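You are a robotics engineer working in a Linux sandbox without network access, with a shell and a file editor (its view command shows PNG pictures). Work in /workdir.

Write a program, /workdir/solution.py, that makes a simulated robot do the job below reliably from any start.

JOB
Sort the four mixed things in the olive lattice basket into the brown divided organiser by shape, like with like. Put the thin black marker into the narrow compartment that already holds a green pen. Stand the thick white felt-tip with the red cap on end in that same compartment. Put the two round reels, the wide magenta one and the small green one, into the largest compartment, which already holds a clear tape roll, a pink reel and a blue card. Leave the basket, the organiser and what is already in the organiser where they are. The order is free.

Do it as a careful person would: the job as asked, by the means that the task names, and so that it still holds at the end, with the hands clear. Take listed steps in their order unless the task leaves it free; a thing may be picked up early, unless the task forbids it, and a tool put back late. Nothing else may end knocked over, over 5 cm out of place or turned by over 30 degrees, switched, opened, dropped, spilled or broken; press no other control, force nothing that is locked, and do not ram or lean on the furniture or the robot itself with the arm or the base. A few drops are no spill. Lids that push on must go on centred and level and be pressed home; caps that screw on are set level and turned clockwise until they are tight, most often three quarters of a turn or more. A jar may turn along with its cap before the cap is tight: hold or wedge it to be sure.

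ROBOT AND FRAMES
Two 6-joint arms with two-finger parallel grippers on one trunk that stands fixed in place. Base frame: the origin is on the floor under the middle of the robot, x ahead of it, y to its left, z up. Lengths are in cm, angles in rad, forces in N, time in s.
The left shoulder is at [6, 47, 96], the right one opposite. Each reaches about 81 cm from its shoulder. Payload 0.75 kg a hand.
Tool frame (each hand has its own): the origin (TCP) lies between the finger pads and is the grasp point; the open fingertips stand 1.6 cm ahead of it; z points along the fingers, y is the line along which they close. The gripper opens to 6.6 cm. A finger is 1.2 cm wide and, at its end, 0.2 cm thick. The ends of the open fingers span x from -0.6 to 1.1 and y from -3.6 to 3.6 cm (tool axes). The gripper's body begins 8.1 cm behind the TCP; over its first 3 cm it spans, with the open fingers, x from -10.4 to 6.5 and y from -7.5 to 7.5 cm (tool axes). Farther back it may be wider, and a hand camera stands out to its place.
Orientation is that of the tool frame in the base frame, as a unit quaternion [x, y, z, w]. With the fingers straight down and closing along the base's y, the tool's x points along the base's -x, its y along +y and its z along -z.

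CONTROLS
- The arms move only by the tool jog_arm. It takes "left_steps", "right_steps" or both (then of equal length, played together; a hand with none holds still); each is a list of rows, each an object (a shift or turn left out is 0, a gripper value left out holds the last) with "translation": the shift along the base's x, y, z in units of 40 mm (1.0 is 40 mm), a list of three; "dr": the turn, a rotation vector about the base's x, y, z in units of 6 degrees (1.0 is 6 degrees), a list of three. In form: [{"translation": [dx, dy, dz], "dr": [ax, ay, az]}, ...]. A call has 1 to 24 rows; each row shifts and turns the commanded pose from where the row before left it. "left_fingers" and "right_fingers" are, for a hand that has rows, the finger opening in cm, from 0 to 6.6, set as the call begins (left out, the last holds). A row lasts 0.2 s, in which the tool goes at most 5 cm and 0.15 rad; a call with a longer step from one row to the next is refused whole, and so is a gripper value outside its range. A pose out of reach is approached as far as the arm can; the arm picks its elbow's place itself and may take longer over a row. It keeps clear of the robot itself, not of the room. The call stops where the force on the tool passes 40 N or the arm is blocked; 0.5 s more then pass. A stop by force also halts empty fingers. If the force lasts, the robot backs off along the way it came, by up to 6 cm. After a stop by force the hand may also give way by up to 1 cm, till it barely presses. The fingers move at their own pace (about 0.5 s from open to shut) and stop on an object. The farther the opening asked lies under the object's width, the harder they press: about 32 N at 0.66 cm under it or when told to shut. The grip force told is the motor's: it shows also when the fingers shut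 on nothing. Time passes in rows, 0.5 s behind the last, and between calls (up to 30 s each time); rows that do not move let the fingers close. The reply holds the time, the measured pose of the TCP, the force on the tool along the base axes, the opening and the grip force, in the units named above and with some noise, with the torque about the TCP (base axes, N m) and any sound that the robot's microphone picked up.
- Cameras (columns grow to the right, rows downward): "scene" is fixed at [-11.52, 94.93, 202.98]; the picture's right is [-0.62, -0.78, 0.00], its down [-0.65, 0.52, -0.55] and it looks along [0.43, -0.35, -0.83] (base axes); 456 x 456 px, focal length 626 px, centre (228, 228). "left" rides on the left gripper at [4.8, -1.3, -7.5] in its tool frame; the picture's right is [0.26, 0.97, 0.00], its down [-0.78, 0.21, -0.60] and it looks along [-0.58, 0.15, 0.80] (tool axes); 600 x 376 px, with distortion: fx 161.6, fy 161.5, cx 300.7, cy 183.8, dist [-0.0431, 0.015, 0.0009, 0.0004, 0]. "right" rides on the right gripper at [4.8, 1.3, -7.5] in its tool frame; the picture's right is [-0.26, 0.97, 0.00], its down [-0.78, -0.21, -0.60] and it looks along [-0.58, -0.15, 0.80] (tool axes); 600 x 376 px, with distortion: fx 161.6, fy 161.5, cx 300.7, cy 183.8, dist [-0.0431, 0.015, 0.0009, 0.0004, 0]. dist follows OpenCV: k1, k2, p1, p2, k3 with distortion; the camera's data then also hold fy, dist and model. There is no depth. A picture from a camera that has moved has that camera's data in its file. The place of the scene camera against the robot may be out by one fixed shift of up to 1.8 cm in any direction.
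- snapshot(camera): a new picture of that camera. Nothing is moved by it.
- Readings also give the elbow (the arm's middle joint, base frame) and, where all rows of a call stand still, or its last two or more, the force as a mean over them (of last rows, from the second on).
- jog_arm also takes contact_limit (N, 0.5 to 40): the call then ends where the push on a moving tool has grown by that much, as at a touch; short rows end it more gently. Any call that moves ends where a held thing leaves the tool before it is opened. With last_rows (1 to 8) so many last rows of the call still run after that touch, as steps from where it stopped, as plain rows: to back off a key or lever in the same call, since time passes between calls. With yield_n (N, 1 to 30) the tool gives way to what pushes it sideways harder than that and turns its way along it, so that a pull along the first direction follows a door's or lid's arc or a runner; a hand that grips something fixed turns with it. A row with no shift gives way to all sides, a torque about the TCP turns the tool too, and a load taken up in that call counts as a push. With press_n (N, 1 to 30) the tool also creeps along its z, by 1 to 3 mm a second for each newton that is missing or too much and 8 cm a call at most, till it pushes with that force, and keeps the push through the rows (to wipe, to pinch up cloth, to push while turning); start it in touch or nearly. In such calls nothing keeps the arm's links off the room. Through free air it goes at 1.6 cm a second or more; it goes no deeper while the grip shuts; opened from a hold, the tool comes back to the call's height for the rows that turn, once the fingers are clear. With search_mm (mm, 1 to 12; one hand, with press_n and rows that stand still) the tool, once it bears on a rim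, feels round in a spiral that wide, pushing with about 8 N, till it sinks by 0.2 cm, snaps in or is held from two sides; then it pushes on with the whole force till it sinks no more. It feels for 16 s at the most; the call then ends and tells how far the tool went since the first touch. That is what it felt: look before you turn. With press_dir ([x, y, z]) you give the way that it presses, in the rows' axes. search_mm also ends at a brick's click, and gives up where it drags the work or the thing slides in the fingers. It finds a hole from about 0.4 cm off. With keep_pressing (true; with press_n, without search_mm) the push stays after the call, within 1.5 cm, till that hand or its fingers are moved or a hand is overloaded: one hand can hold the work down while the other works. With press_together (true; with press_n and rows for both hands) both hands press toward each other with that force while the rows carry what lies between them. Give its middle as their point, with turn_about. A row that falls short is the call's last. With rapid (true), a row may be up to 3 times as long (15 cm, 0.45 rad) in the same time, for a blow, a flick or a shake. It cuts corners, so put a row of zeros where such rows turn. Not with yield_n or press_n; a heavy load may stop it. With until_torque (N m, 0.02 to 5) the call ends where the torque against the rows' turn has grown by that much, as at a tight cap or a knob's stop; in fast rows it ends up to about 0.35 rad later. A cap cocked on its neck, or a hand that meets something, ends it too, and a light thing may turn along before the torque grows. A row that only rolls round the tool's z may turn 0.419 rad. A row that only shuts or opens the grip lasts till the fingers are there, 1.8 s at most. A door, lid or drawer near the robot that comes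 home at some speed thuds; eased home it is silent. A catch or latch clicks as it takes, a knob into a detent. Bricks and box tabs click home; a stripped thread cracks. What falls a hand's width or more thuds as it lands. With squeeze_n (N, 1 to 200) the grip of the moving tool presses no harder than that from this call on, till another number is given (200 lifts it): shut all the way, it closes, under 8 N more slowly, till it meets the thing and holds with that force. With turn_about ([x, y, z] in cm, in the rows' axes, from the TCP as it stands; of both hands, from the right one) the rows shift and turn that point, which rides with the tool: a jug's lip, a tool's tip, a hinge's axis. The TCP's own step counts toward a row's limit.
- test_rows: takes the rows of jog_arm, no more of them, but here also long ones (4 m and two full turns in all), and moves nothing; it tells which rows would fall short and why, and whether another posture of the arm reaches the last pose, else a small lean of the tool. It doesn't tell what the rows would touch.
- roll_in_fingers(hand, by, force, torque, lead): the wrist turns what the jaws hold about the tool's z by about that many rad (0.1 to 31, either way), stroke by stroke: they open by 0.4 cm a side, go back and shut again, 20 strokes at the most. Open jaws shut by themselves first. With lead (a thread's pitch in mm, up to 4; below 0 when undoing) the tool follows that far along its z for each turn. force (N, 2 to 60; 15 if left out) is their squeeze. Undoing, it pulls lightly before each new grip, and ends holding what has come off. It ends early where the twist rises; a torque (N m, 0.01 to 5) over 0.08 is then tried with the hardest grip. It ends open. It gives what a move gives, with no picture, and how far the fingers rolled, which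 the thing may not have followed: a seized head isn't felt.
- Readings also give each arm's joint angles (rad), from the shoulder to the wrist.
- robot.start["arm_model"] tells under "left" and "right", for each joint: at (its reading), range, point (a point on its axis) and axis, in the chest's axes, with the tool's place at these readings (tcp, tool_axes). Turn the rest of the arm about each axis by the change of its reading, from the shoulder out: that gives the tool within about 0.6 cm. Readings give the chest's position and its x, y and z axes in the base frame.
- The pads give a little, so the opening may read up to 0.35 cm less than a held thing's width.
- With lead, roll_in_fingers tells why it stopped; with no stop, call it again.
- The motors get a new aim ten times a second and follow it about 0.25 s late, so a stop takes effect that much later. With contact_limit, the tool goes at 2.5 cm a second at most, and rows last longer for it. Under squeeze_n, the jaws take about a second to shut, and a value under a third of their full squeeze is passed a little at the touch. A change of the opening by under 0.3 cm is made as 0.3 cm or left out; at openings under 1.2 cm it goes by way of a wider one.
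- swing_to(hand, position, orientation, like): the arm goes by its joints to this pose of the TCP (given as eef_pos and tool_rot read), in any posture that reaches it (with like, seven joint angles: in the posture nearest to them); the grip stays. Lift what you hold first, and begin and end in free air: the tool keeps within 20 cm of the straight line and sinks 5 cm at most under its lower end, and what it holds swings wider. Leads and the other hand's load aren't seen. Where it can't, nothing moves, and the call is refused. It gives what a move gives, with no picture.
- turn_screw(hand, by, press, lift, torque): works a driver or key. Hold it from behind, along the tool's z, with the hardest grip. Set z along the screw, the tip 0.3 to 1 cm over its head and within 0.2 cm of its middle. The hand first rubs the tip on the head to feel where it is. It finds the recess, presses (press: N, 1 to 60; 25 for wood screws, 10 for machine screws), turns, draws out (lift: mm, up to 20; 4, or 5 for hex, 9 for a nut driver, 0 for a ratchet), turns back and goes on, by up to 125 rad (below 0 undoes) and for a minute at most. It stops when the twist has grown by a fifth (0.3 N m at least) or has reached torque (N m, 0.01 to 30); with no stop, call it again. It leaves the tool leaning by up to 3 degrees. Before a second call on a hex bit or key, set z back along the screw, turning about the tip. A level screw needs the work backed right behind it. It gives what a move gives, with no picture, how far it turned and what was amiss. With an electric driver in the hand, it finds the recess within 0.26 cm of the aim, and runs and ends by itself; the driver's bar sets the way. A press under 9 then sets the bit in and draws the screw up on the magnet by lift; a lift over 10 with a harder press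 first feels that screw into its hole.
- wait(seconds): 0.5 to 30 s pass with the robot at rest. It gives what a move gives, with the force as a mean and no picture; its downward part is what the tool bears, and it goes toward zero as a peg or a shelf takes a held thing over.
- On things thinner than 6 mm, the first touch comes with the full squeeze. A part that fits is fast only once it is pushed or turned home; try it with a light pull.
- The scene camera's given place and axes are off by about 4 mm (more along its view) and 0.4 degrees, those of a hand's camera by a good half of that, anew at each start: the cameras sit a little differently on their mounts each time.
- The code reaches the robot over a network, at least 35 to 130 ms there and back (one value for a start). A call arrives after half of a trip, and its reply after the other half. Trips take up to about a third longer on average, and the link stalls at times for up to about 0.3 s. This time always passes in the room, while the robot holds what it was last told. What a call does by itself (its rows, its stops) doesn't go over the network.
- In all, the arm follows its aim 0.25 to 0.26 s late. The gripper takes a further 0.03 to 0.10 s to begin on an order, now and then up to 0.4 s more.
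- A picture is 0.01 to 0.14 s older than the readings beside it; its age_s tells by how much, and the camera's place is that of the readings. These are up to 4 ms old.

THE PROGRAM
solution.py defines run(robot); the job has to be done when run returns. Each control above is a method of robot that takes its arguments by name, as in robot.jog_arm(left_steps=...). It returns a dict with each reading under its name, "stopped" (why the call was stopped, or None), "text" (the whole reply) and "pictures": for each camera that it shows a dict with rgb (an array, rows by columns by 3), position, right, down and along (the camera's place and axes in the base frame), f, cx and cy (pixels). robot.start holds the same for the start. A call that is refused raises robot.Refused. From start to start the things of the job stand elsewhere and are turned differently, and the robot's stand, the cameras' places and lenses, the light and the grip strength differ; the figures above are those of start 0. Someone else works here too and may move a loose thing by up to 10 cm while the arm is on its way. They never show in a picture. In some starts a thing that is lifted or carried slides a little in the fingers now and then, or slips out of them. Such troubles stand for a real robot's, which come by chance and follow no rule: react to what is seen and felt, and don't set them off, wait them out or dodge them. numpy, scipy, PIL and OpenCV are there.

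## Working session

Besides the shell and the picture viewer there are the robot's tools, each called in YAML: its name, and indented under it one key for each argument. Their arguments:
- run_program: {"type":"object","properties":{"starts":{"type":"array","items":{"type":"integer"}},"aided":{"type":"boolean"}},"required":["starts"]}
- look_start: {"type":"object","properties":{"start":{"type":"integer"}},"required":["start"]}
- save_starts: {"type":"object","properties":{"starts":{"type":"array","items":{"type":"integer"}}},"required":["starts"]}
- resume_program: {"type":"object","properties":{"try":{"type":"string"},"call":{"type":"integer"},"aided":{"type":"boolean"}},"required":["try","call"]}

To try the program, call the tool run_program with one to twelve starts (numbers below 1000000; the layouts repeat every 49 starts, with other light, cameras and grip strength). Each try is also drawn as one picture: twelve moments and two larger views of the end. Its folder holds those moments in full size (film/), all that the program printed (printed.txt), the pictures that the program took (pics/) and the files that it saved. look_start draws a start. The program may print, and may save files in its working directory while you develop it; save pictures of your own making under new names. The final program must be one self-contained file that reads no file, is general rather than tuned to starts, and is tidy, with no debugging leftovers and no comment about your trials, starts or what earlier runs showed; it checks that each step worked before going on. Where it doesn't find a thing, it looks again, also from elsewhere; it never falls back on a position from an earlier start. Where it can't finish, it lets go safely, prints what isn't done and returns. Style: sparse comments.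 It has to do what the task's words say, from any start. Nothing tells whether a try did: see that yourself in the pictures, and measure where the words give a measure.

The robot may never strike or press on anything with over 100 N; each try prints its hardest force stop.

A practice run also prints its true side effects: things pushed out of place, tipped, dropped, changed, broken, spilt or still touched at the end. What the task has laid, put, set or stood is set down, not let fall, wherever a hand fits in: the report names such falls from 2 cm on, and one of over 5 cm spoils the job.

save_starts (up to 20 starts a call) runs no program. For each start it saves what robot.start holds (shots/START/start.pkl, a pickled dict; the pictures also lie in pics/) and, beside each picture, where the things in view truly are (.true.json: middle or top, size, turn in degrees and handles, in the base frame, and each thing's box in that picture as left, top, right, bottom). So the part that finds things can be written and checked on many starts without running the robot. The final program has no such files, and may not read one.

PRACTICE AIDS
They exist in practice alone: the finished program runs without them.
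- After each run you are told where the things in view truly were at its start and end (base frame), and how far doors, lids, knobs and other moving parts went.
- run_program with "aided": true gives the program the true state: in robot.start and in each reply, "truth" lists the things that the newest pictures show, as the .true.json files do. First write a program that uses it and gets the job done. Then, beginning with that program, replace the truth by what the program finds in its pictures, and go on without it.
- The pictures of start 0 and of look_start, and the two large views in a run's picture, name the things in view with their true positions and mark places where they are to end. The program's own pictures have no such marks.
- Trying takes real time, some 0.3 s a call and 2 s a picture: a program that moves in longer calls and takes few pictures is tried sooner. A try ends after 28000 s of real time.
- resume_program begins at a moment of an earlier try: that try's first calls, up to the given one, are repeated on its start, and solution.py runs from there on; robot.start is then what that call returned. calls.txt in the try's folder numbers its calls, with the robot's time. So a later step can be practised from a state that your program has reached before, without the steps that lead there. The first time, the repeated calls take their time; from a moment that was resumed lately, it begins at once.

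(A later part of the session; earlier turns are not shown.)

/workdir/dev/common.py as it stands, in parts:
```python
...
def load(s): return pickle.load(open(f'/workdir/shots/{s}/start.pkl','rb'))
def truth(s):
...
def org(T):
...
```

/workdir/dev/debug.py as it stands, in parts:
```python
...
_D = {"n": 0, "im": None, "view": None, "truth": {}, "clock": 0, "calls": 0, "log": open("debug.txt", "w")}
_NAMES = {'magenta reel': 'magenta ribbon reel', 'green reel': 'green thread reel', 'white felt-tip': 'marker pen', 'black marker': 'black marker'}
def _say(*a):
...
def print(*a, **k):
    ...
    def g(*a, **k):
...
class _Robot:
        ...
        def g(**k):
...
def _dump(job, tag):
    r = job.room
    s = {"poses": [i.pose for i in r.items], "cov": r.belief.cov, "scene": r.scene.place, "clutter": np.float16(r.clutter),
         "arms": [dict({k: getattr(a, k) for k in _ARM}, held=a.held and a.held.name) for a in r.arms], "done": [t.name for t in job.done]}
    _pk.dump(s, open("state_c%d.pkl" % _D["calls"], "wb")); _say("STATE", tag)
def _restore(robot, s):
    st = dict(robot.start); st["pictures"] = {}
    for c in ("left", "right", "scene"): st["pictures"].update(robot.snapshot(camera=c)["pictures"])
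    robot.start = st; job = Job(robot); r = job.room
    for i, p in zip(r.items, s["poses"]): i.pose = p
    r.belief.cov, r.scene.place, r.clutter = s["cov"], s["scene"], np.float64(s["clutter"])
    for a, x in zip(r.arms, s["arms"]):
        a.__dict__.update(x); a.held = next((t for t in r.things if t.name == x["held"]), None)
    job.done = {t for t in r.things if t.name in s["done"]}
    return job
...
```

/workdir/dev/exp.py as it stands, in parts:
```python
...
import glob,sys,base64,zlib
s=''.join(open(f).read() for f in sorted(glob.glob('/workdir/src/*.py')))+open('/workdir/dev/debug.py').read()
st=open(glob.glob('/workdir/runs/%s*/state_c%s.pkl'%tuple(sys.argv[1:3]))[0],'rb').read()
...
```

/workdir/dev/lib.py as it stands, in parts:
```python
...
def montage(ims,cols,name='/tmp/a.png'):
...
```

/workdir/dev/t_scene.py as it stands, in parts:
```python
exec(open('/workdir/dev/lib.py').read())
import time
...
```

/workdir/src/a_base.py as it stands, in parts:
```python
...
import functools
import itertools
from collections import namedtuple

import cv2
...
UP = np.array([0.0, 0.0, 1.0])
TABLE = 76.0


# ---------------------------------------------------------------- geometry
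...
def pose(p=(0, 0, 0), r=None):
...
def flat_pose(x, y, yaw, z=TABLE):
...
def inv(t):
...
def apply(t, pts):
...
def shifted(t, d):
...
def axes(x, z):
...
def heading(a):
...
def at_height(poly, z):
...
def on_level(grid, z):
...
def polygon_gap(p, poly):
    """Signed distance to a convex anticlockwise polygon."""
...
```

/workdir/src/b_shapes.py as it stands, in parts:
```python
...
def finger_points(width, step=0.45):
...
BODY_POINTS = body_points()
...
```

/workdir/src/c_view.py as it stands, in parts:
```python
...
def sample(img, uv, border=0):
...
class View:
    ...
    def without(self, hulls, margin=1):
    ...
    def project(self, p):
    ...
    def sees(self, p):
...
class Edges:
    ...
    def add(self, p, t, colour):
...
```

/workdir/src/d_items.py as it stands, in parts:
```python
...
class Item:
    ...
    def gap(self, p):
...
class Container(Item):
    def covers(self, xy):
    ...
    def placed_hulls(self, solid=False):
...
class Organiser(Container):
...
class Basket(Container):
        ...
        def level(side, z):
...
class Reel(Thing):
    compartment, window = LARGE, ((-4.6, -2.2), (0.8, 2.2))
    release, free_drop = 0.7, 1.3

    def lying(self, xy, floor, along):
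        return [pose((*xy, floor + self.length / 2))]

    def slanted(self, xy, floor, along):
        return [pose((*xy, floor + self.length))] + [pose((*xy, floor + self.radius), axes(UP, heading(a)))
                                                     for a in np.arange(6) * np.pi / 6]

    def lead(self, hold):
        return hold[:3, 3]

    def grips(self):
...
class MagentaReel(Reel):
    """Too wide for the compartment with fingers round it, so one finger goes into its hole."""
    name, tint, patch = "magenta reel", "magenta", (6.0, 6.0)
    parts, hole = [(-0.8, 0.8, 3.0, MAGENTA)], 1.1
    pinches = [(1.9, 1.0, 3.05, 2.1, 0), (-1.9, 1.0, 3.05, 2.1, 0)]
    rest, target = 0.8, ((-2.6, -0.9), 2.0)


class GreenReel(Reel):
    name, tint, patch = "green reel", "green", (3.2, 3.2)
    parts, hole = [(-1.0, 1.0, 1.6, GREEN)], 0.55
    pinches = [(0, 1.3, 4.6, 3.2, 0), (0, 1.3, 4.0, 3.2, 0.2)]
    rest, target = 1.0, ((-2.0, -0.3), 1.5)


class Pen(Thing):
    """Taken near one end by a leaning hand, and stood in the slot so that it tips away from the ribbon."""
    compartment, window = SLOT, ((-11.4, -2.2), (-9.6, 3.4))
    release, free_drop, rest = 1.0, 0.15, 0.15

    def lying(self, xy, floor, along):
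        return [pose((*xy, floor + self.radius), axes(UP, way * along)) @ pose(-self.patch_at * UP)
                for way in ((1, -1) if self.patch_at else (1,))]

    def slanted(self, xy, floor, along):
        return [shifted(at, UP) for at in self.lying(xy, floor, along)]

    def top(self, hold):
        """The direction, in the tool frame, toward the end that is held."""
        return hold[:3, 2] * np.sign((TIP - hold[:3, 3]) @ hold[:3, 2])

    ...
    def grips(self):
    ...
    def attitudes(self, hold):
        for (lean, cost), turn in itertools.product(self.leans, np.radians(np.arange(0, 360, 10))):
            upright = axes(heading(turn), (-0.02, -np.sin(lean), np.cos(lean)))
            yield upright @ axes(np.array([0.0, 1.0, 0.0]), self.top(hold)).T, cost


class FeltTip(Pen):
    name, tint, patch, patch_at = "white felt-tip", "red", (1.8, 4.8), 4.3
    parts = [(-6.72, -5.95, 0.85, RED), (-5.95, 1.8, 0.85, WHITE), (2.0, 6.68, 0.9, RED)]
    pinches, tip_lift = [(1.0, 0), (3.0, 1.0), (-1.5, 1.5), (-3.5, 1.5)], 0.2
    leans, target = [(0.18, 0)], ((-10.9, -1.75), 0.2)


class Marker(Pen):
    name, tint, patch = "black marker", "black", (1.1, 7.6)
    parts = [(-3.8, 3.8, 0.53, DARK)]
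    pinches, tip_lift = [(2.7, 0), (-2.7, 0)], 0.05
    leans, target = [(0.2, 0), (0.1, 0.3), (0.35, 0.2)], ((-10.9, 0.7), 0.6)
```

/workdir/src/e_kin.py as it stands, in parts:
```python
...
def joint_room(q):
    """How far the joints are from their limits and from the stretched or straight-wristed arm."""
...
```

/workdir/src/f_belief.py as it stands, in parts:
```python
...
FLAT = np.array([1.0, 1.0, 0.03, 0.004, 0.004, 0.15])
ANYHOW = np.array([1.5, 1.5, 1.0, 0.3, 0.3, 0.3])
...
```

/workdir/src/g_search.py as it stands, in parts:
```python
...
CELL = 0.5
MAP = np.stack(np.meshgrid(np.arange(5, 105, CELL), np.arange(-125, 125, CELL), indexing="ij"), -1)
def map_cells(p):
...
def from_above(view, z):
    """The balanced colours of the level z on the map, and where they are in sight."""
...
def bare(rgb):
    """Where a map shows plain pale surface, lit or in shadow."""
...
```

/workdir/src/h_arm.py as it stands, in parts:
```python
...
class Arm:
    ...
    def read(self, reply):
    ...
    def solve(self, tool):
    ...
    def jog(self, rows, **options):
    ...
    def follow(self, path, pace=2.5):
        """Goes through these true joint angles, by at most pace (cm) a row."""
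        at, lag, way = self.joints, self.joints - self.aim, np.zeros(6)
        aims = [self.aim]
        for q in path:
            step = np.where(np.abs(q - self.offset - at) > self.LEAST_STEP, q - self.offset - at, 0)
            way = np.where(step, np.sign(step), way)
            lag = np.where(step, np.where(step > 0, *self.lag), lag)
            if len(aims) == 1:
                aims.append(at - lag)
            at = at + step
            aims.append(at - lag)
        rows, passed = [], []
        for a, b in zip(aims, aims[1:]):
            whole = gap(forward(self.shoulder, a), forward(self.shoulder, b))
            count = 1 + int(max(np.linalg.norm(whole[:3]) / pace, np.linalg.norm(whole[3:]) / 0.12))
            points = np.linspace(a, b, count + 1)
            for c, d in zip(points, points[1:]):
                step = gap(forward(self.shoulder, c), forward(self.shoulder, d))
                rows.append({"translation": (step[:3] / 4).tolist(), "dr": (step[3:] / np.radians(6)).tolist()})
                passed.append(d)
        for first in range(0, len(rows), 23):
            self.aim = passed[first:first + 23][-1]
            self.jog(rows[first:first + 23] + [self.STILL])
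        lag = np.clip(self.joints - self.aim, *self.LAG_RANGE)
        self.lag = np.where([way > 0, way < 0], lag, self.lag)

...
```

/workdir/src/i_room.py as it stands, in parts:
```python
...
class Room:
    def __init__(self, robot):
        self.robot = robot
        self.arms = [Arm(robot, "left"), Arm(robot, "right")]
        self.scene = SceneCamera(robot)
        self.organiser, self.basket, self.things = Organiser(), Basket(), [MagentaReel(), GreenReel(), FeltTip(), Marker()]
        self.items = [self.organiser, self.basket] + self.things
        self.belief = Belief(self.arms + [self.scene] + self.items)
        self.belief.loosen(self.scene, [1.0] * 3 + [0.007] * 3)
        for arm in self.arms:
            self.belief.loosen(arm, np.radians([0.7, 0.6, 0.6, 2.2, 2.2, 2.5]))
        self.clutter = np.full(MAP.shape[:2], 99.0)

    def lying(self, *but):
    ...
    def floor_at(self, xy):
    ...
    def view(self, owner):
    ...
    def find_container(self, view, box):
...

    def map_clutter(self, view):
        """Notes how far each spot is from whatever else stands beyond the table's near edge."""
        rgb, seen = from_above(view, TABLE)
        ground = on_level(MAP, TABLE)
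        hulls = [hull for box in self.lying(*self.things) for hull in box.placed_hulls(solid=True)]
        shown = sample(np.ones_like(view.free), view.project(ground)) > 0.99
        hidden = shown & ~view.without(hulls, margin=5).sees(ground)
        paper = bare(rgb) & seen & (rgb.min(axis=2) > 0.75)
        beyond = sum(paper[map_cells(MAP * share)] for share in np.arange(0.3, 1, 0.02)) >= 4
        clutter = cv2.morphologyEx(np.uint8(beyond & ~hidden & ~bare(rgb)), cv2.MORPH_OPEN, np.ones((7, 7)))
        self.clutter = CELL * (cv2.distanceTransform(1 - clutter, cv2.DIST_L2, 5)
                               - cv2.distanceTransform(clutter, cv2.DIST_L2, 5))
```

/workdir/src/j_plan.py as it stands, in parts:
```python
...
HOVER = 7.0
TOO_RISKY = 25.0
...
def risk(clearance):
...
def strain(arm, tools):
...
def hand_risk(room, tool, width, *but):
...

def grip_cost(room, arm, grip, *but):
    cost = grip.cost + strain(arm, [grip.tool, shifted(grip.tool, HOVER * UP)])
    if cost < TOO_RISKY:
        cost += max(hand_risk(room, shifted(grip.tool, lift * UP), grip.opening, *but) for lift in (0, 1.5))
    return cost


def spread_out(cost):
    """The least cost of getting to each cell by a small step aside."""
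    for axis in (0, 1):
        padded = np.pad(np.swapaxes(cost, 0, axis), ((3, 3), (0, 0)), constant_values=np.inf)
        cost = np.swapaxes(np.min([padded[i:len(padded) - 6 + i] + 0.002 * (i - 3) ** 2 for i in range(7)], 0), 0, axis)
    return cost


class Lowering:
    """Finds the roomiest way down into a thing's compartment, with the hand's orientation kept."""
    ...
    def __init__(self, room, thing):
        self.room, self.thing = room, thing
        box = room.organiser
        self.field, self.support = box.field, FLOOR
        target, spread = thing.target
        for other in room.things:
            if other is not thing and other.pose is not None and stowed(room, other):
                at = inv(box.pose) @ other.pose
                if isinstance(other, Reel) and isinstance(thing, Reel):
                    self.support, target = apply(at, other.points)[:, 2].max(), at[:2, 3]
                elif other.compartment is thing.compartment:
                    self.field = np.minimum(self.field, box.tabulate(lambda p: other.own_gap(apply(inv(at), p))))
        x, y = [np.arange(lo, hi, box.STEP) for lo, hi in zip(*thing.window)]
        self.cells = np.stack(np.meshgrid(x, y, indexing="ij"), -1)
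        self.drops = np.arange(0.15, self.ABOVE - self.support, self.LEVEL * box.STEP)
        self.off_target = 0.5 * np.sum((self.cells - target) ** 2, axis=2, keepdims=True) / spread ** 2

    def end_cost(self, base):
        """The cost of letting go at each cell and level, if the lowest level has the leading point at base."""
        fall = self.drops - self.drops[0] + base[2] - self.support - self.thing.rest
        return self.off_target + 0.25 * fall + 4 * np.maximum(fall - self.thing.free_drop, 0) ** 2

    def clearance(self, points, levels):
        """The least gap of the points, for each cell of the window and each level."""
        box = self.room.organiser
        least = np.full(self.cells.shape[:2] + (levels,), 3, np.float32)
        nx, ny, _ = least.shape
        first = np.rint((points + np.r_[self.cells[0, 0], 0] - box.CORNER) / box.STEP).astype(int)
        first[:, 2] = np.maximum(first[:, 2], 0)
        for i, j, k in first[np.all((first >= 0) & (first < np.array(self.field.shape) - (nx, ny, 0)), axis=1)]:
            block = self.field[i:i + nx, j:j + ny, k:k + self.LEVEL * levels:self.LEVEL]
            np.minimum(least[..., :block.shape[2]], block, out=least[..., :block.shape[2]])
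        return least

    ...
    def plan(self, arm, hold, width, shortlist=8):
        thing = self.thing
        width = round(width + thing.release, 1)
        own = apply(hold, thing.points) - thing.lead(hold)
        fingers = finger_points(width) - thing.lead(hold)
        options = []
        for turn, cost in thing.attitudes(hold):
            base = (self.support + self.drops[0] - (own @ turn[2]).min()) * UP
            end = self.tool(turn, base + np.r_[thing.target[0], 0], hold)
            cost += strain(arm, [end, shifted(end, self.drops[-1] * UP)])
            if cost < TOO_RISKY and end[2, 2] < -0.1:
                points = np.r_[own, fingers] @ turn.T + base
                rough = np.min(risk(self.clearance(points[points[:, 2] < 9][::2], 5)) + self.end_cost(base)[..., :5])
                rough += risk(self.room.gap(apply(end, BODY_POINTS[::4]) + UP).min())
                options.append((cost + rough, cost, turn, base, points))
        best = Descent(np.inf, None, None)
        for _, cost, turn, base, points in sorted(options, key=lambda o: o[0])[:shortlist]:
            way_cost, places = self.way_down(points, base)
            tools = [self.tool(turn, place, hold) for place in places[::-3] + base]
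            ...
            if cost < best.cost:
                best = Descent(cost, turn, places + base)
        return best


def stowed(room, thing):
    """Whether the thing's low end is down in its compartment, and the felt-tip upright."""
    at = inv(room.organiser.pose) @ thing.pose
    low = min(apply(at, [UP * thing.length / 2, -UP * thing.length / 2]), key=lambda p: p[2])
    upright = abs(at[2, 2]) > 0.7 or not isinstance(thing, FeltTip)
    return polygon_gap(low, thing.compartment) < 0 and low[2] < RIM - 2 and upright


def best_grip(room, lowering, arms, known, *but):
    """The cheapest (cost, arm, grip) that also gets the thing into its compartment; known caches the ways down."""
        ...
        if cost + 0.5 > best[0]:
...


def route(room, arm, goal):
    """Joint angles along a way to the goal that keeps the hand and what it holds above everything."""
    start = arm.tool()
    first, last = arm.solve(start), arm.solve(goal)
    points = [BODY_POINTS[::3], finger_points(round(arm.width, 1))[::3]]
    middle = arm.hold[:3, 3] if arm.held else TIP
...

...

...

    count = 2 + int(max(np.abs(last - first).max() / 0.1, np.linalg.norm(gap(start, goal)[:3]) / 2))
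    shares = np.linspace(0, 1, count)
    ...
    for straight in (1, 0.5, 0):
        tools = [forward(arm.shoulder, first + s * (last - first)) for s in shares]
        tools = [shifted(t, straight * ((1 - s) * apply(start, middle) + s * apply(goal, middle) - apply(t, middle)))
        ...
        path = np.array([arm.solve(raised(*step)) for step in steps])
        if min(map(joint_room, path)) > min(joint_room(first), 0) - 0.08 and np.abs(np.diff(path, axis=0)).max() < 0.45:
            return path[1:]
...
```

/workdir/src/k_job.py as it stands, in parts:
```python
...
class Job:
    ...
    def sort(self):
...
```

```bash
cd /workdir
python - <<'E'
def sub(p,a,b):
    s=open(p).read(); assert s.count(a)==1,(p,a,s.count(a)); open(p,'w').write(s.replace(a,b))
def between(p,a,b,new):
    s=open(p).read(); i=s.index(a); j=s.index(b,i) if b else len(s); open(p,'w').write(s[:i]+new+s[j:])
D='src/d_items.py'
sub(D,"    release, free_drop = 0.7, 1.3\n","    release = 0.7\n    falls, fall_costs = (0, 1.3, 2.0, 3.5, 4.3), (0, 0.3, 2.5, 4, 25)\n")
sub(D,"    release, free_drop, rest = 1.0, 0.15, 0.15\n","    release, rest = 1.0, 0.15\n")
sub(D,"    leans, target = [(0.18, 0)], ((-10.9, -1.75), 0.2)\n","    leans, target = [(0.03, 0.18, 0)], ((-10.9, -1.75), 0.2)\n    falls, fall_costs = (0, 0.2, 1.0, 2.5), (0, 0.05, 4, 25)\n")
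sub(D,"    leans, target = [(0.2, 0), (0.1, 0.3), (0.35, 0.2)], ((-10.9, 0.7), 0.6)\n",
"    leans = [(0.02, 0.2, 0), (0.02, 0.1, 0.3), (0.02, 0.35, 0.2), (0.15, 0.15, 0.3), (-0.15, 0.15, 0.4)]\n    target = (-10.9, 0.7), 0.7\n    falls, fall_costs = (0, 0.2, 1.1, 1.6), (0, 0.05, 2, 25)\n")
sub(D,"[(2.7, 0), (-2.7, 0)], 0.05","[(2.7, 0), (-2.7, 0), (3.05, 0.8), (-3.05, 0.8), (0.5, 4)], 0.05")
sub(D,"[(1.0, 0), (3.0, 1.0), (-1.5, 1.5), (-3.5, 1.5)], 0.2","[(1.0, 0), (3.0, 1.0), (5.0, 2.5), (-1.5, 2.0), (-3.5, 2.0)], 0.2")
sub(D,"for (lean, cost), turn in","for (outward, lean, cost), turn in")
sub(D,"(-0.02, -np.sin(lean), np.cos(lean))","(-outward, -lean, 1)")
sub(D,'''    def lead(self, hold):
        return hold[:3, 3]
''','''    def settled(self, at, support):
        """Likely resting poses in the organiser after a release at that pose, each with its spread."""
        return [(pose((*at[:2, 3], support + self.rest)), 0.6 * FLAT), (shifted(at, -0.7 * UP), 0.6 * ANYHOW)]

    def lead(self, hold):
        return hold[:3, 3]
''')
sub(D,'''    def top(self, hold):''','''    def settled(self, at, support):
        slid = pose((-11.0, -0.9, 5.4), axes(np.array([1.0, 0, 0]), np.sign(at[2, 2]) * np.array([0, -0.79, 0.61])))
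        return [(at, 0.4 * ANYHOW), (slid, 0.4 * ANYHOW)]

    def top(self, hold):''')
P='src/j_plan.py'
sub(P,"return self.off_target + 0.25 * fall + 4 * np.maximum(fall - self.thing.free_drop, 0) ** 2","return self.off_target + np.interp(fall, self.thing.falls, self.thing.fall_costs, right=np.inf)")
sub(P,"        self.room, self.thing = room, thing\n","        self.room, self.thing, self.costs = room, thing, {}\n")
sub(P,'''        return best


def stowed''','''        return best

    def cost(self, arm, grip):
        hold = inv(grip.tool) @ self.thing.pose
        axis = hold[:3, 2] * np.sign(hold[:3, 2] @ (1, 2, 4))
        key = (arm.name,) + tuple(np.round(np.r_[hold[:3, 3], 2 * axis], 1))
        if key not in self.costs:
            self.costs[key] = self.plan(arm, hold, grip.width, shortlist=4).cost
        return self.costs[key]


def stowed''')
between(P,"def best_grip(","def route(",'''def best_grip(room, thing, lowering=None, limit=TOO_RISKY):
    """The cheapest (cost, arm, grip); with a lowering, the way into the compartment counts too."""
    best = limit, None, None
    arms = [arm for arm in room.arms if np.linalg.norm(thing.pose[:3, 3] - arm.shoulder) < 84]
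    options = [(grip.cost + reach_cost(arm, grip.tool), arm, grip) for grip in thing.grips() for arm in arms]
    for cost, arm, grip in sorted(options, key=first):
        if cost + 0.3 > best[0]:
            break
        cost += standing_risk(room, grip.tool, grip.opening)
        if lowering and cost + 0.3 < best[0]:
            cost += lowering.cost(arm, grip) + 0.3
        best = min(best, (cost, arm, grip), key=first)
    return best


def best_layby(room, lowering, arm, hold, width):
    """The cheapest (cost, tool pose) at which to lay the thing down, so that it can be taken better."""
    thing, best = lowering.thing, (2 * TOO_RISKY, None)
    boxes = room.lying(*room.things)
    safe = cv2.convexHull(np.float32(np.concatenate([apply(b.pose, at_height(b.outline, 0))[:, :2] for b in boxes])))
    spots = MAP[::4, ::4].reshape(-1, 2)
    spots = spots[polygon_gap(spots, safe[:, 0]) < -2.5]
    spots = spots[room.gap(at_height(spots, TABLE + 1), thing) > thing.radius + 1]
    spots = sorted(spots, key=lambda xy: min(np.linalg.norm(xy - a.shoulder[:2]) for a in room.arms if a is not arm))
    kept, options = thing.pose, []
    for xy, turn in itertools.product(spots, np.radians(np.arange(0, 360, 20))):
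        at = flat_pose(*xy, turn, room.floor_at(xy) + 0.25) @ thing.level(hold)
        tool = at @ inv(hold)
        cost = reach_cost(arm, tool)
        if cost < 2 and polygon_gap(apply(at, thing.points), safe[:, 0]).max() < -1 and not room.organiser.covers(xy):
            options.append((cost + risk(room.gap(apply(at, thing.points), thing).min() - 0.4), at, tool))
    tried = set()
    for cost, at, tool in options:
        if cost < 2 and cost + 3 < best[0]:
            cost += standing_risk(room, tool, width + thing.release, thing)
            key = tuple(np.round(np.r_[at[:2, 3], at[:3, 2]], 1))
            if cost < 3 and key not in tried:
                tried.add(key)
                thing.pose = shifted(at, -0.25 * UP)
                best = min(best, (cost + best_grip(room, thing, lowering, best[0] - cost)[0], tool), key=first)
    thing.pose = kept
    return best


''')
between(P,"def grip_cost(","def spread_out(",'''def reach_cost(arm, tool):
    return strain(arm, [tool, shifted(tool, HOVER * UP)])


def standing_risk(room, tool, opening, *but):
    return max(hand_risk(room, shifted(tool, lift * UP), opening, *but) for lift in (0, 1.5))


''')
sub(P,"    first, last = arm.solve(start), arm.solve(goal)\n","    begin, end = arm.solve(start), arm.solve(goal)\n")
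sub(P,"np.abs(last - first).max()","np.abs(end - begin).max()")
sub(P,"first + s * (last - first)","begin + s * (end - begin)")
sub(P,"min(joint_room(first), 0)","min(joint_room(begin), 0)")
sub(P,"        first = np.rint((points","        cells = np.rint((points")
sub(P,"        first[:, 2] = np.maximum(first[:, 2], 0)\n        for i, j, k in first[np.all((first >= 0) & (first < ","        cells[:, 2] = np.maximum(cells[:, 2], 0)\n        for i, j, k in cells[np.all((cells >= 0) & (cells < ")
sub(P,"key=lambda o: o[0]","key=first")
sub('src/a_base.py',"TABLE = 76.0\n","TABLE = 76.0\nfirst = operator.itemgetter(0)\n")
sub('src/a_base.py',"import itertools\n","import itertools\nimport operator\n")
sub('src/h_arm.py','''for first in range(0, len(rows), 23):
            self.aim = passed[first:first + 23][-1]
            self.jog(rows[first:first + 23] + [self.STILL])''','''for i in range(0, len(rows), 23):
            self.aim = passed[i:i + 23][-1]
            self.jog(rows[i:i + 23] + [self.STILL])''')
sub(D,'''    def settled(self, at, support):
        """Likely''','''    def level(self, hold):
        """The pose in which it lies at the origin with the hand above it."""
        return pose(self.rest * UP, axes(np.array([1.0, 0, 0]), -np.sign(hold[2, 2]) * UP))

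    def settled(self, at, support):
        """Likely''')
sub(D,'''    def settled(self, at, support):
        slid''','''    def level(self, hold):
        return pose(self.radius * UP, axes(-UP, (1, 0, 0)) @ axes(hold[2, :3], UP).T)

    def settled(self, at, support):
        slid''')
E
cat > dev/t_plan.py <<'E'
exec(open('/workdir/dev/lib.py').read())
import time
np.set_printoptions(precision=2,suppress=True,linewidth=170)
NAMES={'magenta reel':'magenta ribbon reel','green reel':'green thread reel','white felt-tip':'marker pen','black marker':'black marker'}
class Fake:
    class Refused(Exception): pass
    def __init__(s,st): s.start=st
    def snapshot(s,camera): return s.start
_O=Organiser();Organiser.__init__=lambda s:s.__dict__.update(_O.__dict__)
def setup(s):
    st=load(s);T=truth(s);room=Room(Fake(st));v=room.view(room.scene)
    pen=T['marker pen'];room.basket.pose=flat_pose(*pen['centre'][:2],np.radians(pen['yaw']))@pose((0,-2,0));o=org(T)
    if o: room.organiser.pose=flat_pose(*o[0],o[1])
    else: room.find_container(v,room.organiser)
    room.map_clutter(v)
    for t in room.things:
        x=T[NAMES[t.name]];t.pose=pose(x['centre']) if isinstance(t,Reel) else pose(x['centre'],axes(UP,heading(np.radians(x['yaw']))))
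    return room,v
def describe(room,t,arm,g,L):
    hold=inv(g.tool)@t.pose;D=L.plan(arm,hold,g.width)
    pts=np.r_[apply(hold,t.points),finger_points(round(g.width+t.release,1))]
    cl=min(room.gap(apply(L.tool(D.turn,p,hold),pts),t,*([room.things[0]] if t is room.things[1] else [])).min() for p in D.places)
    end=L.tool(D.turn,D.places[-1],hold);bc=room.gap(apply(end,BODY_POINTS),t).min()
    drop=D.places[-1][2]-L.support-t.rest
    pc=room.gap(apply(g.tool,BODY_POINTS)).min()
    return D,end@hold,'%s pick %.1f lean %2.0f body %.1f | pl %.1f tilt %2.0f cl %.2f body %.1f drop %.1f'%(arm.name[0],g.cost+reach_cost(arm,g.tool)+standing_risk(room,g.tool,g.opening),np.degrees(np.arccos(-g.tool[2,2])),pc,D.cost,np.degrees(np.arccos(-end[2,2])),cl,bc,drop)
if __name__=='__main__':
  for s in map(int,sys.argv[1:]):
    room,v=setup(s)
    for t in room.things:
        t0=time.time();L=Lowering(room,t);c,arm,g=best_grip(room,t,L)
        if c>8:
            c1,a1,g1=best_grip(room,t);h=inv(g1.tool)@t.pose
            c2,tl=best_layby(room,L,a1,h,g1.width)
            print(s,t.tint[:3],'direct %.1f relay %s %.1f+%.1f'%(c,a1.name,c1,c2),None if tl is None else ((tl@h)[:3,3],(tl@h)[:3,2]),'%.0fs'%(time.time()-t0))
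            if c1+c2+1<c: t.pose=shifted(tl@h,-.25*UP);c,arm,g=best_grip(room,t,L)
        dt=time.time()-t0
        if arm is None: print(s,t.tint[:3],'NONE %.0fs'%dt);t.pose=None;continue
        D,fin,txt=describe(room,t,arm,g,L)
        print(s,t.tint[:3],txt,D.places[-1][:2],'%.0fs'%dt,flush=True)
        O=room.organiser.pose
        t.pose=[O@pose((*D.places[-1][:2],1.4)),O@pose((*D.places[-1][:2],3.2)),O@pose((-10.9,-1.75,.75),axes([1,0,0.],[-.05,-.22,1]))@pose(6.7*UP),fin][room.things.index(t)]
E
(OMP_NUM_THREADS=1 python dev/t_plan.py 2 20 21 23 > /tmp/p0.txt 2>&1 &) ; OMP_NUM_THREADS=1 timeout 500 python dev/t_plan.py 25 42 45 46 33 > /tmp/p1.txt 2>&1; sleep 5; cat /tmp/p0.txt /tmp/p1.txt
```

```text
2 mag direct 9.6 relay left 1.3+50.0 None 4s
2 mag r pick 5.6 lean 29 body 1.6 | pl 3.7 tilt 11 cl 0.25 body 2.2 drop 1.4 [-1.75 -0.85] 4s
2 gre l pick 0.5 lean 14 body 4.0 | pl 4.3 tilt 34 cl 0.15 body 2.0 drop 1.5 [-2.8 -0.1] 2s
2 red direct 25.0 relay left 0.3+25.3 (array([43.  , 15.  , 77.45]), array([-0.77, -0.64,  0.  ])) 5s
2 red NONE 5s
2 bla direct 25.0 relay left 0.9+2.7 (array([41.  , 13.  , 77.08]), array([0.94, 0.34, 0.  ])) 3s
2 bla NONE 3s
20 mag direct 8.6 relay left 1.3+2.4 (array([39.  ,  3.  , 77.05]), array([0., 0., 1.])) 13s
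Traceback (most recent call last):
  File "/workdir/dev/t_plan.py", line 39, in <module>
    D,fin,txt=describe(room,t,arm,g,L)
              ~~~~~~~~^^^^^^^^^^^^^^^^
  File "/workdir/dev/t_plan.py", line 22, in describe
    cl=min(room.gap(apply(L.tool(D.turn,p,hold),pts),t,*([room.things[0]] if t is room.things[1] else [])).min() for p in D.places)
                                                                                                                          ^^^^^^^^
TypeError: 'NoneType' object is not iterable
25 mag r pick 2.1 lean 14 body 4.0 | pl 3.1 tilt  0 cl 0.19 body 2.4 drop 1.3 [-1.3  -0.85] 7s
25 gre l pick 2.2 lean 29 body 2.1 | pl 4.6 tilt 34 cl 0.30 body 3.8 drop 2.8 [-1.3   0.35] 4s
25 red l pick 2.1 lean 22 body 2.3 | pl 4.9 tilt 74 cl 0.13 body 1.2 drop 0.2 [-10.8   -1.75] 1s
25 bla direct 23.8 relay left 0.3+2.1 (array([35.  , -5.  , 76.78]), array([ 0.94, -0.34, -0.  ])) 4s
25 bla r pick 1.1 lean 22 body 2.3 | pl 1.0 tilt 58 cl 0.30 body 1.0 drop 0.1 [-10.8   0.8] 4s
42 mag direct 8.6 relay left 1.3+3.1 (array([45.  ,  3.  , 77.05]), array([0., 0., 1.])) 12s
42 mag l pick 4.5 lean 14 body 4.2 | pl 15.2 tilt 34 cl -0.08 body 2.2 drop 3.4 [-3.25  0.95] 13s
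42 gre l pick 3.6 lean 29 body 1.3 | pl 3.5 tilt 34 cl 0.07 body 0.9 drop 1.2 [-2.8   0.35] 1s
42 red direct 25.0 relay left 0.2+3.1 (array([43.  , 15.  , 77.45]), array([ 0.94, -0.34,  0.  ])) 5s
42 red NONE 6s
42 bla direct 25.0 relay left 0.4+1.2 (array([35.  ,  1.  , 76.78]), array([ 1., -0., -0.])) 4s
42 bla r pick 0.9 lean  0 body 1.3 | pl 13.3 tilt 74 cl 0.37 body 1.3 drop 1.1 [-10.95   0.65] 4s
45 mag l pick 3.4 lean 29 body 1.3 | pl 2.5 tilt 11 cl 0.16 body 1.8 drop 1.2 [-2.5  -0.85] 8s
45 gre l pick 0.4 lean 14 body 4.7 | pl 0.5 tilt  0 cl 0.50 body 3.3 drop 1.0 [-2.5  -0.55] 3s
45 red l pick 4.4 lean 46 body 0.7 | pl 4.0 tilt 50 cl 0.15 body 5.7 drop 0.2 [-10.8   -1.75] 1s
45 bla l pick 1.5 lean 30 body 2.0 | pl 2.3 tilt 52 cl 0.28 body 1.0 drop 0.1 [-10.95   1.4 ] 1s
46 mag direct 8.8 relay left 1.3+2.8 (array([35.  ,  1.  , 77.05]), array([0., 0., 1.])) 18s
46 mag r pick 3.5 lean 29 body 2.4 | pl 2.8 tilt 11 cl 0.27 body 2.9 drop 1.2 [-1.9 -0.7] 19s
46 gre l pick 0.5 lean 14 body 3.4 | pl 4.3 tilt 34 cl 0.15 body 3.0 drop 1.6 [-2.95  0.95] 2s
Traceback (most recent call last):
  File "/workdir/dev/t_plan.py", line 39, in <module>
    D,fin,txt=describe(room,t,arm,g,L)
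              ~~~~~~~~^^^^^^^^^^^^^^^^
  File "/workdir/dev/t_plan.py", line 22, in describe
    cl=min(room.gap(apply(L.tool(D.turn,p,hold),pts),t,*([room.things[0]] if t is room.things[1] else [])).min() for p in D.places)
                                                                                                                          ^^^^^^^^
TypeError: 'NoneType' object is not iterable
```

```bash
cd /workdir && cat > dev/ed.py <<'E'
def sub(p,a,b):
    s=open(p).read(); assert s.count(a)==1,(p,a,s.count(a)); open(p,'w').write(s.replace(a,b))
def between(p,a,b,new):
    s=open(p).read(); i=s.index(a); j=s.index(b,i) if b else len(s); open(p,'w').write(s[:i]+new+s[j:])
A,B,C,D,K,F,G,H,R,P,J=['/workdir/src/'+n+'.py' for n in 'a_base b_shapes c_view d_items e_kin f_belief g_search h_arm i_room j_plan k_job'.split()]
E
python - <<'E'
exec(open('dev/ed.py').read())
sub(P,'''        if lowering and cost + 0.3 < best[0]:
            cost += lowering.cost(arm, grip) + 0.3
''','''        if lowering and cost < best[0]:
            cost += lowering.cost(arm, grip)
''')
sub(P,'''                best = min(best, (cost + best_grip(room, thing, lowering, best[0] - cost)[0], tool), key=first)
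''','''                later, taker, _ = best_grip(room, thing, lowering, min(best[0] - cost - 0.1, TOO_RISKY))
                if taker:
                    best = cost + later, tool
''')
sub('dev/t_plan.py','c1+c2+1<c','c1+c2+2<c')
E
(OMP_NUM_THREADS=1 python dev/t_plan.py 2 20 21 23 > /tmp/p0.txt 2>&1 &) ; OMP_NUM_THREADS=1 timeout 500 python dev/t_plan.py 42 46 33 > /tmp/p1.txt 2>&1; sleep 25; cat /tmp/p0.txt /tmp/p1.txt
```

```text
2 mag direct 9.3 relay left 1.3+50.0 None 4s
2 mag r pick 5.6 lean 29 body 1.6 | pl 3.7 tilt 11 cl 0.25 body 2.2 drop 1.4 [-1.75 -0.85] 4s
2 gre l pick 0.5 lean 14 body 4.0 | pl 4.3 tilt 34 cl 0.15 body 2.0 drop 1.5 [-2.8 -0.1] 2s
2 red direct 25.0 relay left 0.3+25.0 (array([43.  , 15.  , 77.45]), array([-0.77, -0.64,  0.  ])) 5s
2 red NONE 5s
2 bla direct 25.0 relay left 0.9+3.2 (array([39.  ,  5.  , 76.78]), array([-0.94, -0.34,  0.  ])) 27s
2 bla r pick 0.8 lean 46 body 1.3 | pl 0.4 tilt 36 cl 0.48 body 2.1 drop 0.1 [-10.65   0.8 ] 27s
20 mag direct 8.3 relay left 1.3+3.5 (array([37.  , -3.  , 77.05]), array([0., 0., 1.])) 19s
20 mag r pick 1.3 lean  0 body 2.5 | pl 2.1 tilt 11 cl 0.22 body 2.9 drop 1.2 [-1.6 -0.7] 20s
20 gre direct 25.0 relay left 0.1+0.9 (array([37.  , -3.  , 77.25]), array([0., 0., 1.])) 3s
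20 gre r pick 0.1 lean  0 body 3.4 | pl 0.4 tilt  0 cl 0.54 body 3.7 drop 1.0 [-1.3  -0.25] 3s
20 red l pick 1.7 lean 30 body 1.3 | pl 4.2 tilt 69 cl 0.14 body 4.7 drop 0.2 [-10.8   -1.75] 1s
20 bla l pick 2.1 lean 22 body 2.5 | pl 5.6 tilt 74 cl 0.00 body 1.5 drop 1.0 [-10.8    0.65] 1s
21 mag r pick 1.2 lean  0 body 5.0 | pl 2.1 tilt 11 cl 0.26 body 2.3 drop 1.2 [-2.65 -0.7 ] 9s
21 gre r pick 0.1 lean  0 body 5.1 | pl 0.4 tilt  0 cl 0.55 body 3.3 drop 1.0 [-2.65 -0.25] 1s
21 red r pick 0.4 lean 30 body 0.9 | pl 4.0 tilt 67 cl 0.14 body 3.7 drop 0.2 [-10.8   -1.75] 1s
21 bla direct 15.7 relay right 0.1+2.8 (array([ 53.  , -55.  ,  77.08]), array([-0.5 ,  0.87,  0.  ])) 7s
21 bla r pick 1.1 lean 30 body 1.3 | pl 1.0 tilt 42 cl 0.34 body 1.1 drop 0.2 [-10.65   0.95] 7s
23 mag direct 8.1 relay left 1.3+8.1 (array([61.  , 35.  , 77.05]), array([0., 0., 1.])) 14s
23 mag l pick 1.3 lean  0 body 5.0 | pl 6.8 tilt 34 cl 0.23 body 1.1 drop 3.5 [-1.3  0.2] 14s
23 gre l pick 0.3 lean 14 body 4.7 | pl 5.7 tilt 34 cl 0.40 body 3.9 drop 2.5 [-0.85  0.95] 1s
23 red l pick 0.4 lean 22 body 2.1 | pl 4.1 tilt 68 cl 0.13 body 2.6 drop 0.2 [-10.8   -1.75] 1s
23 bla l pick 0.3 lean 22 body 2.5 | pl 1.1 tilt 57 cl 0.30 body 3.2 drop 0.1 [-10.8   0.8] 1s
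42 mag direct 8.3 relay left 1.3+3.5 (array([35.  ,  3.  , 77.05]), array([0., 0., 1.])) 15s
42 mag r pick 1.3 lean  0 body 2.1 | pl 2.2 tilt 11 cl 0.22 body 2.9 drop 1.2 [-1.6 -0.7] 16s
42 gre l pick 0.3 lean 14 body 3.4 | pl 3.1 tilt 34 cl 0.18 body 1.5 drop 1.5 [-2.5 -0.1] 2s
42 red direct 25.0 relay left 0.2+6.1 (array([39.  ,  3.  , 77.15]), array([-0.94,  0.34,  0.  ])) 8s
42 red r pick 1.0 lean 15 body 2.9 | pl 4.3 tilt 68 cl 0.15 body 3.0 drop 0.2 [-10.8   -1.75] 8s
42 bla direct 25.0 relay left 0.4+1.2 (array([35.  ,  1.  , 76.78]), array([ 1., -0., -0.])) 5s
42 bla r pick 0.5 lean 46 body 2.9 | pl 0.4 tilt 38 cl 0.44 body 2.0 drop 0.1 [-10.8   0.8] 5s
46 mag direct 8.5 relay left 1.3+3.7 (array([35.  , -3.  , 77.05]), array([0., 0., 1.])) 29s
46 mag r pick 1.3 lean  0 body 2.3 | pl 2.4 tilt 11 cl 0.22 body 2.9 drop 1.2 [-1.6 -0.7] 30s
46 gre l pick 0.5 lean 14 body 3.4 | pl 4.4 tilt 34 cl 0.15 body 3.0 drop 1.6 [-2.95  0.95] 1s
46 red l pick 0.3 lean 22 body 2.1 | pl 4.8 tilt 74 cl 0.13 body 2.2 drop 0.2 [-10.8   -1.75] 1s
46 bla direct 13.0 relay left 1.3+2.0 (array([35.  , -5.  , 76.78]), array([-0.5 ,  0.87,  0.  ])) 7s
46 bla r pick 1.3 lean 30 body 2.9 | pl 0.5 tilt 49 cl 0.45 body 1.6 drop 0.1 [-10.8    0.65] 7s
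33 mag l pick 1.3 lean  0 body 5.0 | pl 2.9 tilt 11 cl 0.24 body 2.3 drop 1.2 [-2.65 -0.7 ] 6s
33 gre l pick 0.1 lean  0 body 5.1 | pl 0.9 tilt 11 cl 0.48 body 4.0 drop 0.9 [-3.1   0.35] 2s
33 red l pick 1.9 lean 38 body 0.8 | pl 4.3 tilt 62 cl 0.13 body 3.3 drop 0.2 [-10.8   -1.75] 1s
33 bla direct 11.8 relay left 0.4+1.2 (array([31.  ,  5.  , 76.78]), array([-1.,  0.,  0.])) 4s
33 bla r pick 0.1 lean 30 body 1.7 | pl 1.0 tilt 48 cl 0.33 body 2.3 drop 0.1 [-10.95   0.5 ] 4s
```

```bash
cd /workdir && cat > /tmp/t.py <<'E'
exec(open('/workdir/dev/t_plan.py').read().split("if __name__")[0])
ims=[]
for s in (2,42,23,25):
    room,v=setup(s)
    rgb,seen=from_above(v,TABLE)
    im=(np.clip(rgb,0,1.1)*230).astype(np.uint8)[:,:,::-1].copy()
    paper=bare(rgb)&seen&(rgb.min(axis=2)>0.75)
    im2=im.copy(); im2[paper]=(im2[paper]*.6+(0,100,0)).astype(np.uint8); im2[room.clutter<0,2]=255
    c=250+(70 if s==23 else 0)
    ims+=[cv2.resize(i[:160,c-100:c+100][::-1,::-1],None,fx=2,fy=2) for i in (im,im2)]
montage(ims,4)
E
python /tmp/t.py
```

```text
(no output)
```

View /tmp/a.png

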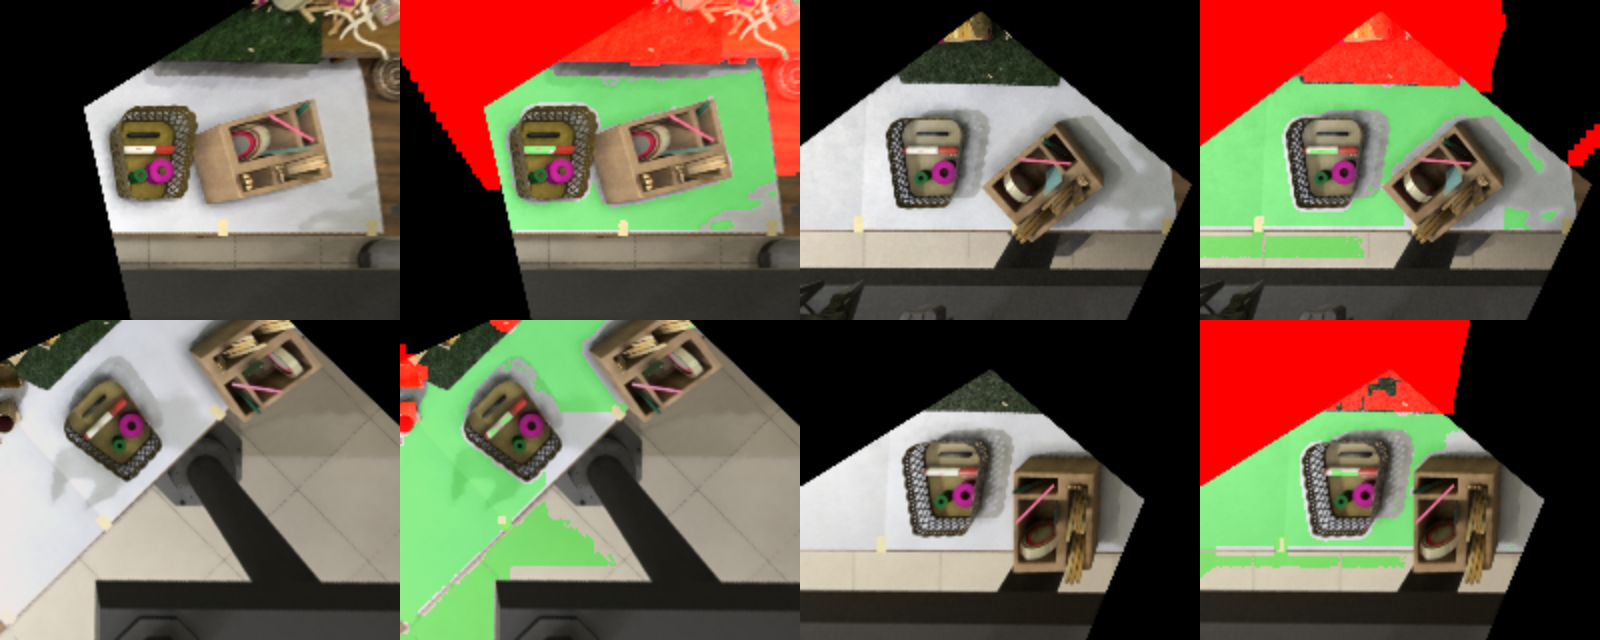

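```bash
cd /workdir && python - <<'E'
exec(open('dev/ed.py').read())
between(R,"    def map_clutter(",None,'''    def map_table(self, view):
        """Notes how far each spot is inside the clear table top, and how far from whatever else stands there."""
        def depth(mask):
            return CELL * (cv2.distanceTransform(mask, cv2.DIST_L2, 5) - cv2.distanceTransform(1 - mask, cv2.DIST_L2, 5))

        rgb, seen = from_above(view, TABLE)
        ground = on_level(MAP, TABLE)
        boxes = self.lying(*self.things)
        shown = sample(np.ones_like(view.free), view.project(ground)) > 0.99
        hidden = shown & ~view.without([h for box in boxes for h in box.placed_hulls(solid=True)], 5).sees(ground)
        pale = bare(rgb) & seen
        beyond = sum((pale & (rgb.min(axis=2) > 0.75))[map_cells(MAP * share)] for share in np.arange(0.3, 1, 0.02))
        clutter = np.uint8((beyond >= 4) & ~hidden & ~bare(rgb))
        self.clutter = -depth(cv2.morphologyEx(clutter, cv2.MORPH_OPEN, np.ones((7, 7))))
        smooth = cv2.blur(rgb, (3, 3))
        top = np.uint8(pale & (smooth[..., 0] < 1.05 * smooth[..., 2]))
        if boxes:
            outlines = np.concatenate([apply(box.pose, at_height(box.outline, 0)) for box in boxes])
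            cv2.fillConvexPoly(top, cv2.convexHull(np.int32(map_cells(outlines)[::-1]).T.copy()), 1)
        self.top = depth(cv2.morphologyEx(top, cv2.MORPH_CLOSE, np.ones((7, 7))))


''')
sub(R,"        self.clutter = np.full(MAP.shape[:2], 99.0)\n","        self.clutter = self.top = None\n")
between(P,"def best_layby(","def route(",'''def best_layby(room, lowering, arm, hold, width):
    """The cheapest (cost, tool pose) at which to lay the thing down, so that it can be taken better."""
    thing, best = lowering.thing, (2 * TOO_RISKY, None)
    between = (room.basket.pose[:3, 3] + room.organiser.pose[:3, 3]) / 2
    spots = [xy for xy in MAP[::4, ::4][room.top[::4, ::4] > 3] if not room.organiser.covers(xy)
             and (room.basket.covers(xy) or np.linalg.norm(xy - between[:2]) < 24)]
    spots.sort(key=lambda xy: np.linalg.norm(xy - between[:2]) - 20 * room.basket.covers(xy))
    kept, tried = thing.pose, set()
    for xy, turn in itertools.product(spots, np.radians(np.arange(0, 360, 20))):
        at = flat_pose(*xy, turn, room.floor_at(xy)) @ thing.level(hold)
        tool, points = shifted(at @ inv(hold), 0.25 * UP), apply(at, thing.points)
        key = tuple(np.round(np.r_[xy, at[:3, 2]], 1))
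        if key in tried or room.top[map_cells(points)].min() < 1.8:
            continue
        cost = reach_cost(arm, tool) + risk(room.gap(points, thing).min() - 0.4)
        if cost < 2 and cost + standing_risk(room, tool, width + thing.release, thing) < 2:
            tried.add(key)
            thing.pose = at
            later, taker, _ = best_grip(room, thing, lowering, min(best[0] - cost - 0.1, TOO_RISKY))
            if taker:
                best = cost + later, tool
            if best[0] < min(lowering.costs.values(), default=0) + 2.5:
                break
    thing.pose = kept
    return best


''')
sub('dev/t_plan.py','map_clutter','map_table')
sub('dev/debug.py','"clutter": np.float16(r.clutter),','"clutter": np.float16(r.clutter), "top": np.float16(r.top),')
sub('dev/debug.py','np.float64(s["clutter"])','np.float64(s["clutter"]); r.top = np.float64(s.get("top", r.clutter))')
E
cat > /tmp/t.py <<'E'
exec(open('/workdir/dev/t_plan.py').read().split("if __name__")[0])
ims=[]
for s in range(0,48,2):
    room,v=setup(s)
    rgb,seen=from_above(v,TABLE)
    im=(np.clip(rgb,0,1.1)*230).astype(np.uint8)[:,:,::-1].copy()
    m=room.top>1.8; im[m]=(im[m]*.6+(0,100,0)).astype(np.uint8)
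    c=int(np.clip(map_cells(room.basket.pose[:3,3])[1],130,370))
    ims+=[im[:170,c-130:c+130][::-1,::-1]]
montage(ims,6)
E
(OMP_NUM_THREADS=1 python dev/t_plan.py 2 42 21 > /tmp/p0.txt 2>&1 &) ; python /tmp/t.py; sleep 60; cat /tmp/p0.txt
```

```text
2 mag direct 9.3 relay left 1.3+4.4 (array([35.  ,  3.  , 77.05]), array([0., 0., 1.])) 12s
2 mag r pick 1.6 lean 14 body 1.2 | pl 2.7 tilt 11 cl 0.23 body 2.0 drop 1.2 [-1.3  -0.85] 13s
2 gre l pick 0.5 lean 14 body 4.0 | pl 4.5 tilt 34 cl 0.15 body 2.0 drop 1.5 [-2.8 -0.1] 2s
2 red direct 25.0 relay left 0.3+50.0 None 1s
2 red NONE 1s
2 bla direct 25.0 relay left 0.9+50.0 None 1s
2 bla NONE 1s
42 mag direct 8.3 relay left 1.3+4.3 (array([43.  ,  3.  , 77.05]), array([0., 0., 1.])) 8s
42 mag r pick 1.8 lean 14 body 1.0 | pl 2.3 tilt 11 cl 0.29 body 2.9 drop 1.1 [-1.75 -0.7 ] 9s
42 gre l pick 0.3 lean 14 body 3.4 | pl 3.0 tilt 34 cl 0.18 body 1.5 drop 1.5 [-2.5 -0.1] 1s
42 red direct 25.0 relay left 0.2+50.0 None 1s
42 red NONE 1s
42 bla direct 25.0 relay left 0.4+50.0 None 1s
42 bla NONE 1s
21 mag r pick 1.2 lean  0 body 5.0 | pl 2.1 tilt 11 cl 0.26 body 2.3 drop 1.2 [-2.65 -0.7 ] 9s
21 gre r pick 0.1 lean  0 body 5.1 | pl 0.4 tilt  0 cl 0.55 body 3.3 drop 1.0 [-2.65 -0.25] 1s
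21 red r pick 0.4 lean 30 body 0.9 | pl 4.0 tilt 67 cl 0.14 body 3.7 drop 0.2 [-10.8   -1.75] 1s
21 bla direct 15.7 relay right 0.1+2.9 (array([ 53.  , -59.  ,  77.08]), array([-0.5 ,  0.87,  0.  ])) 3s
21 bla r pick 1.3 lean 30 body 1.2 | pl 1.0 tilt 42 cl 0.34 body 1.1 drop 0.2 [-10.65   0.95] 3s
```

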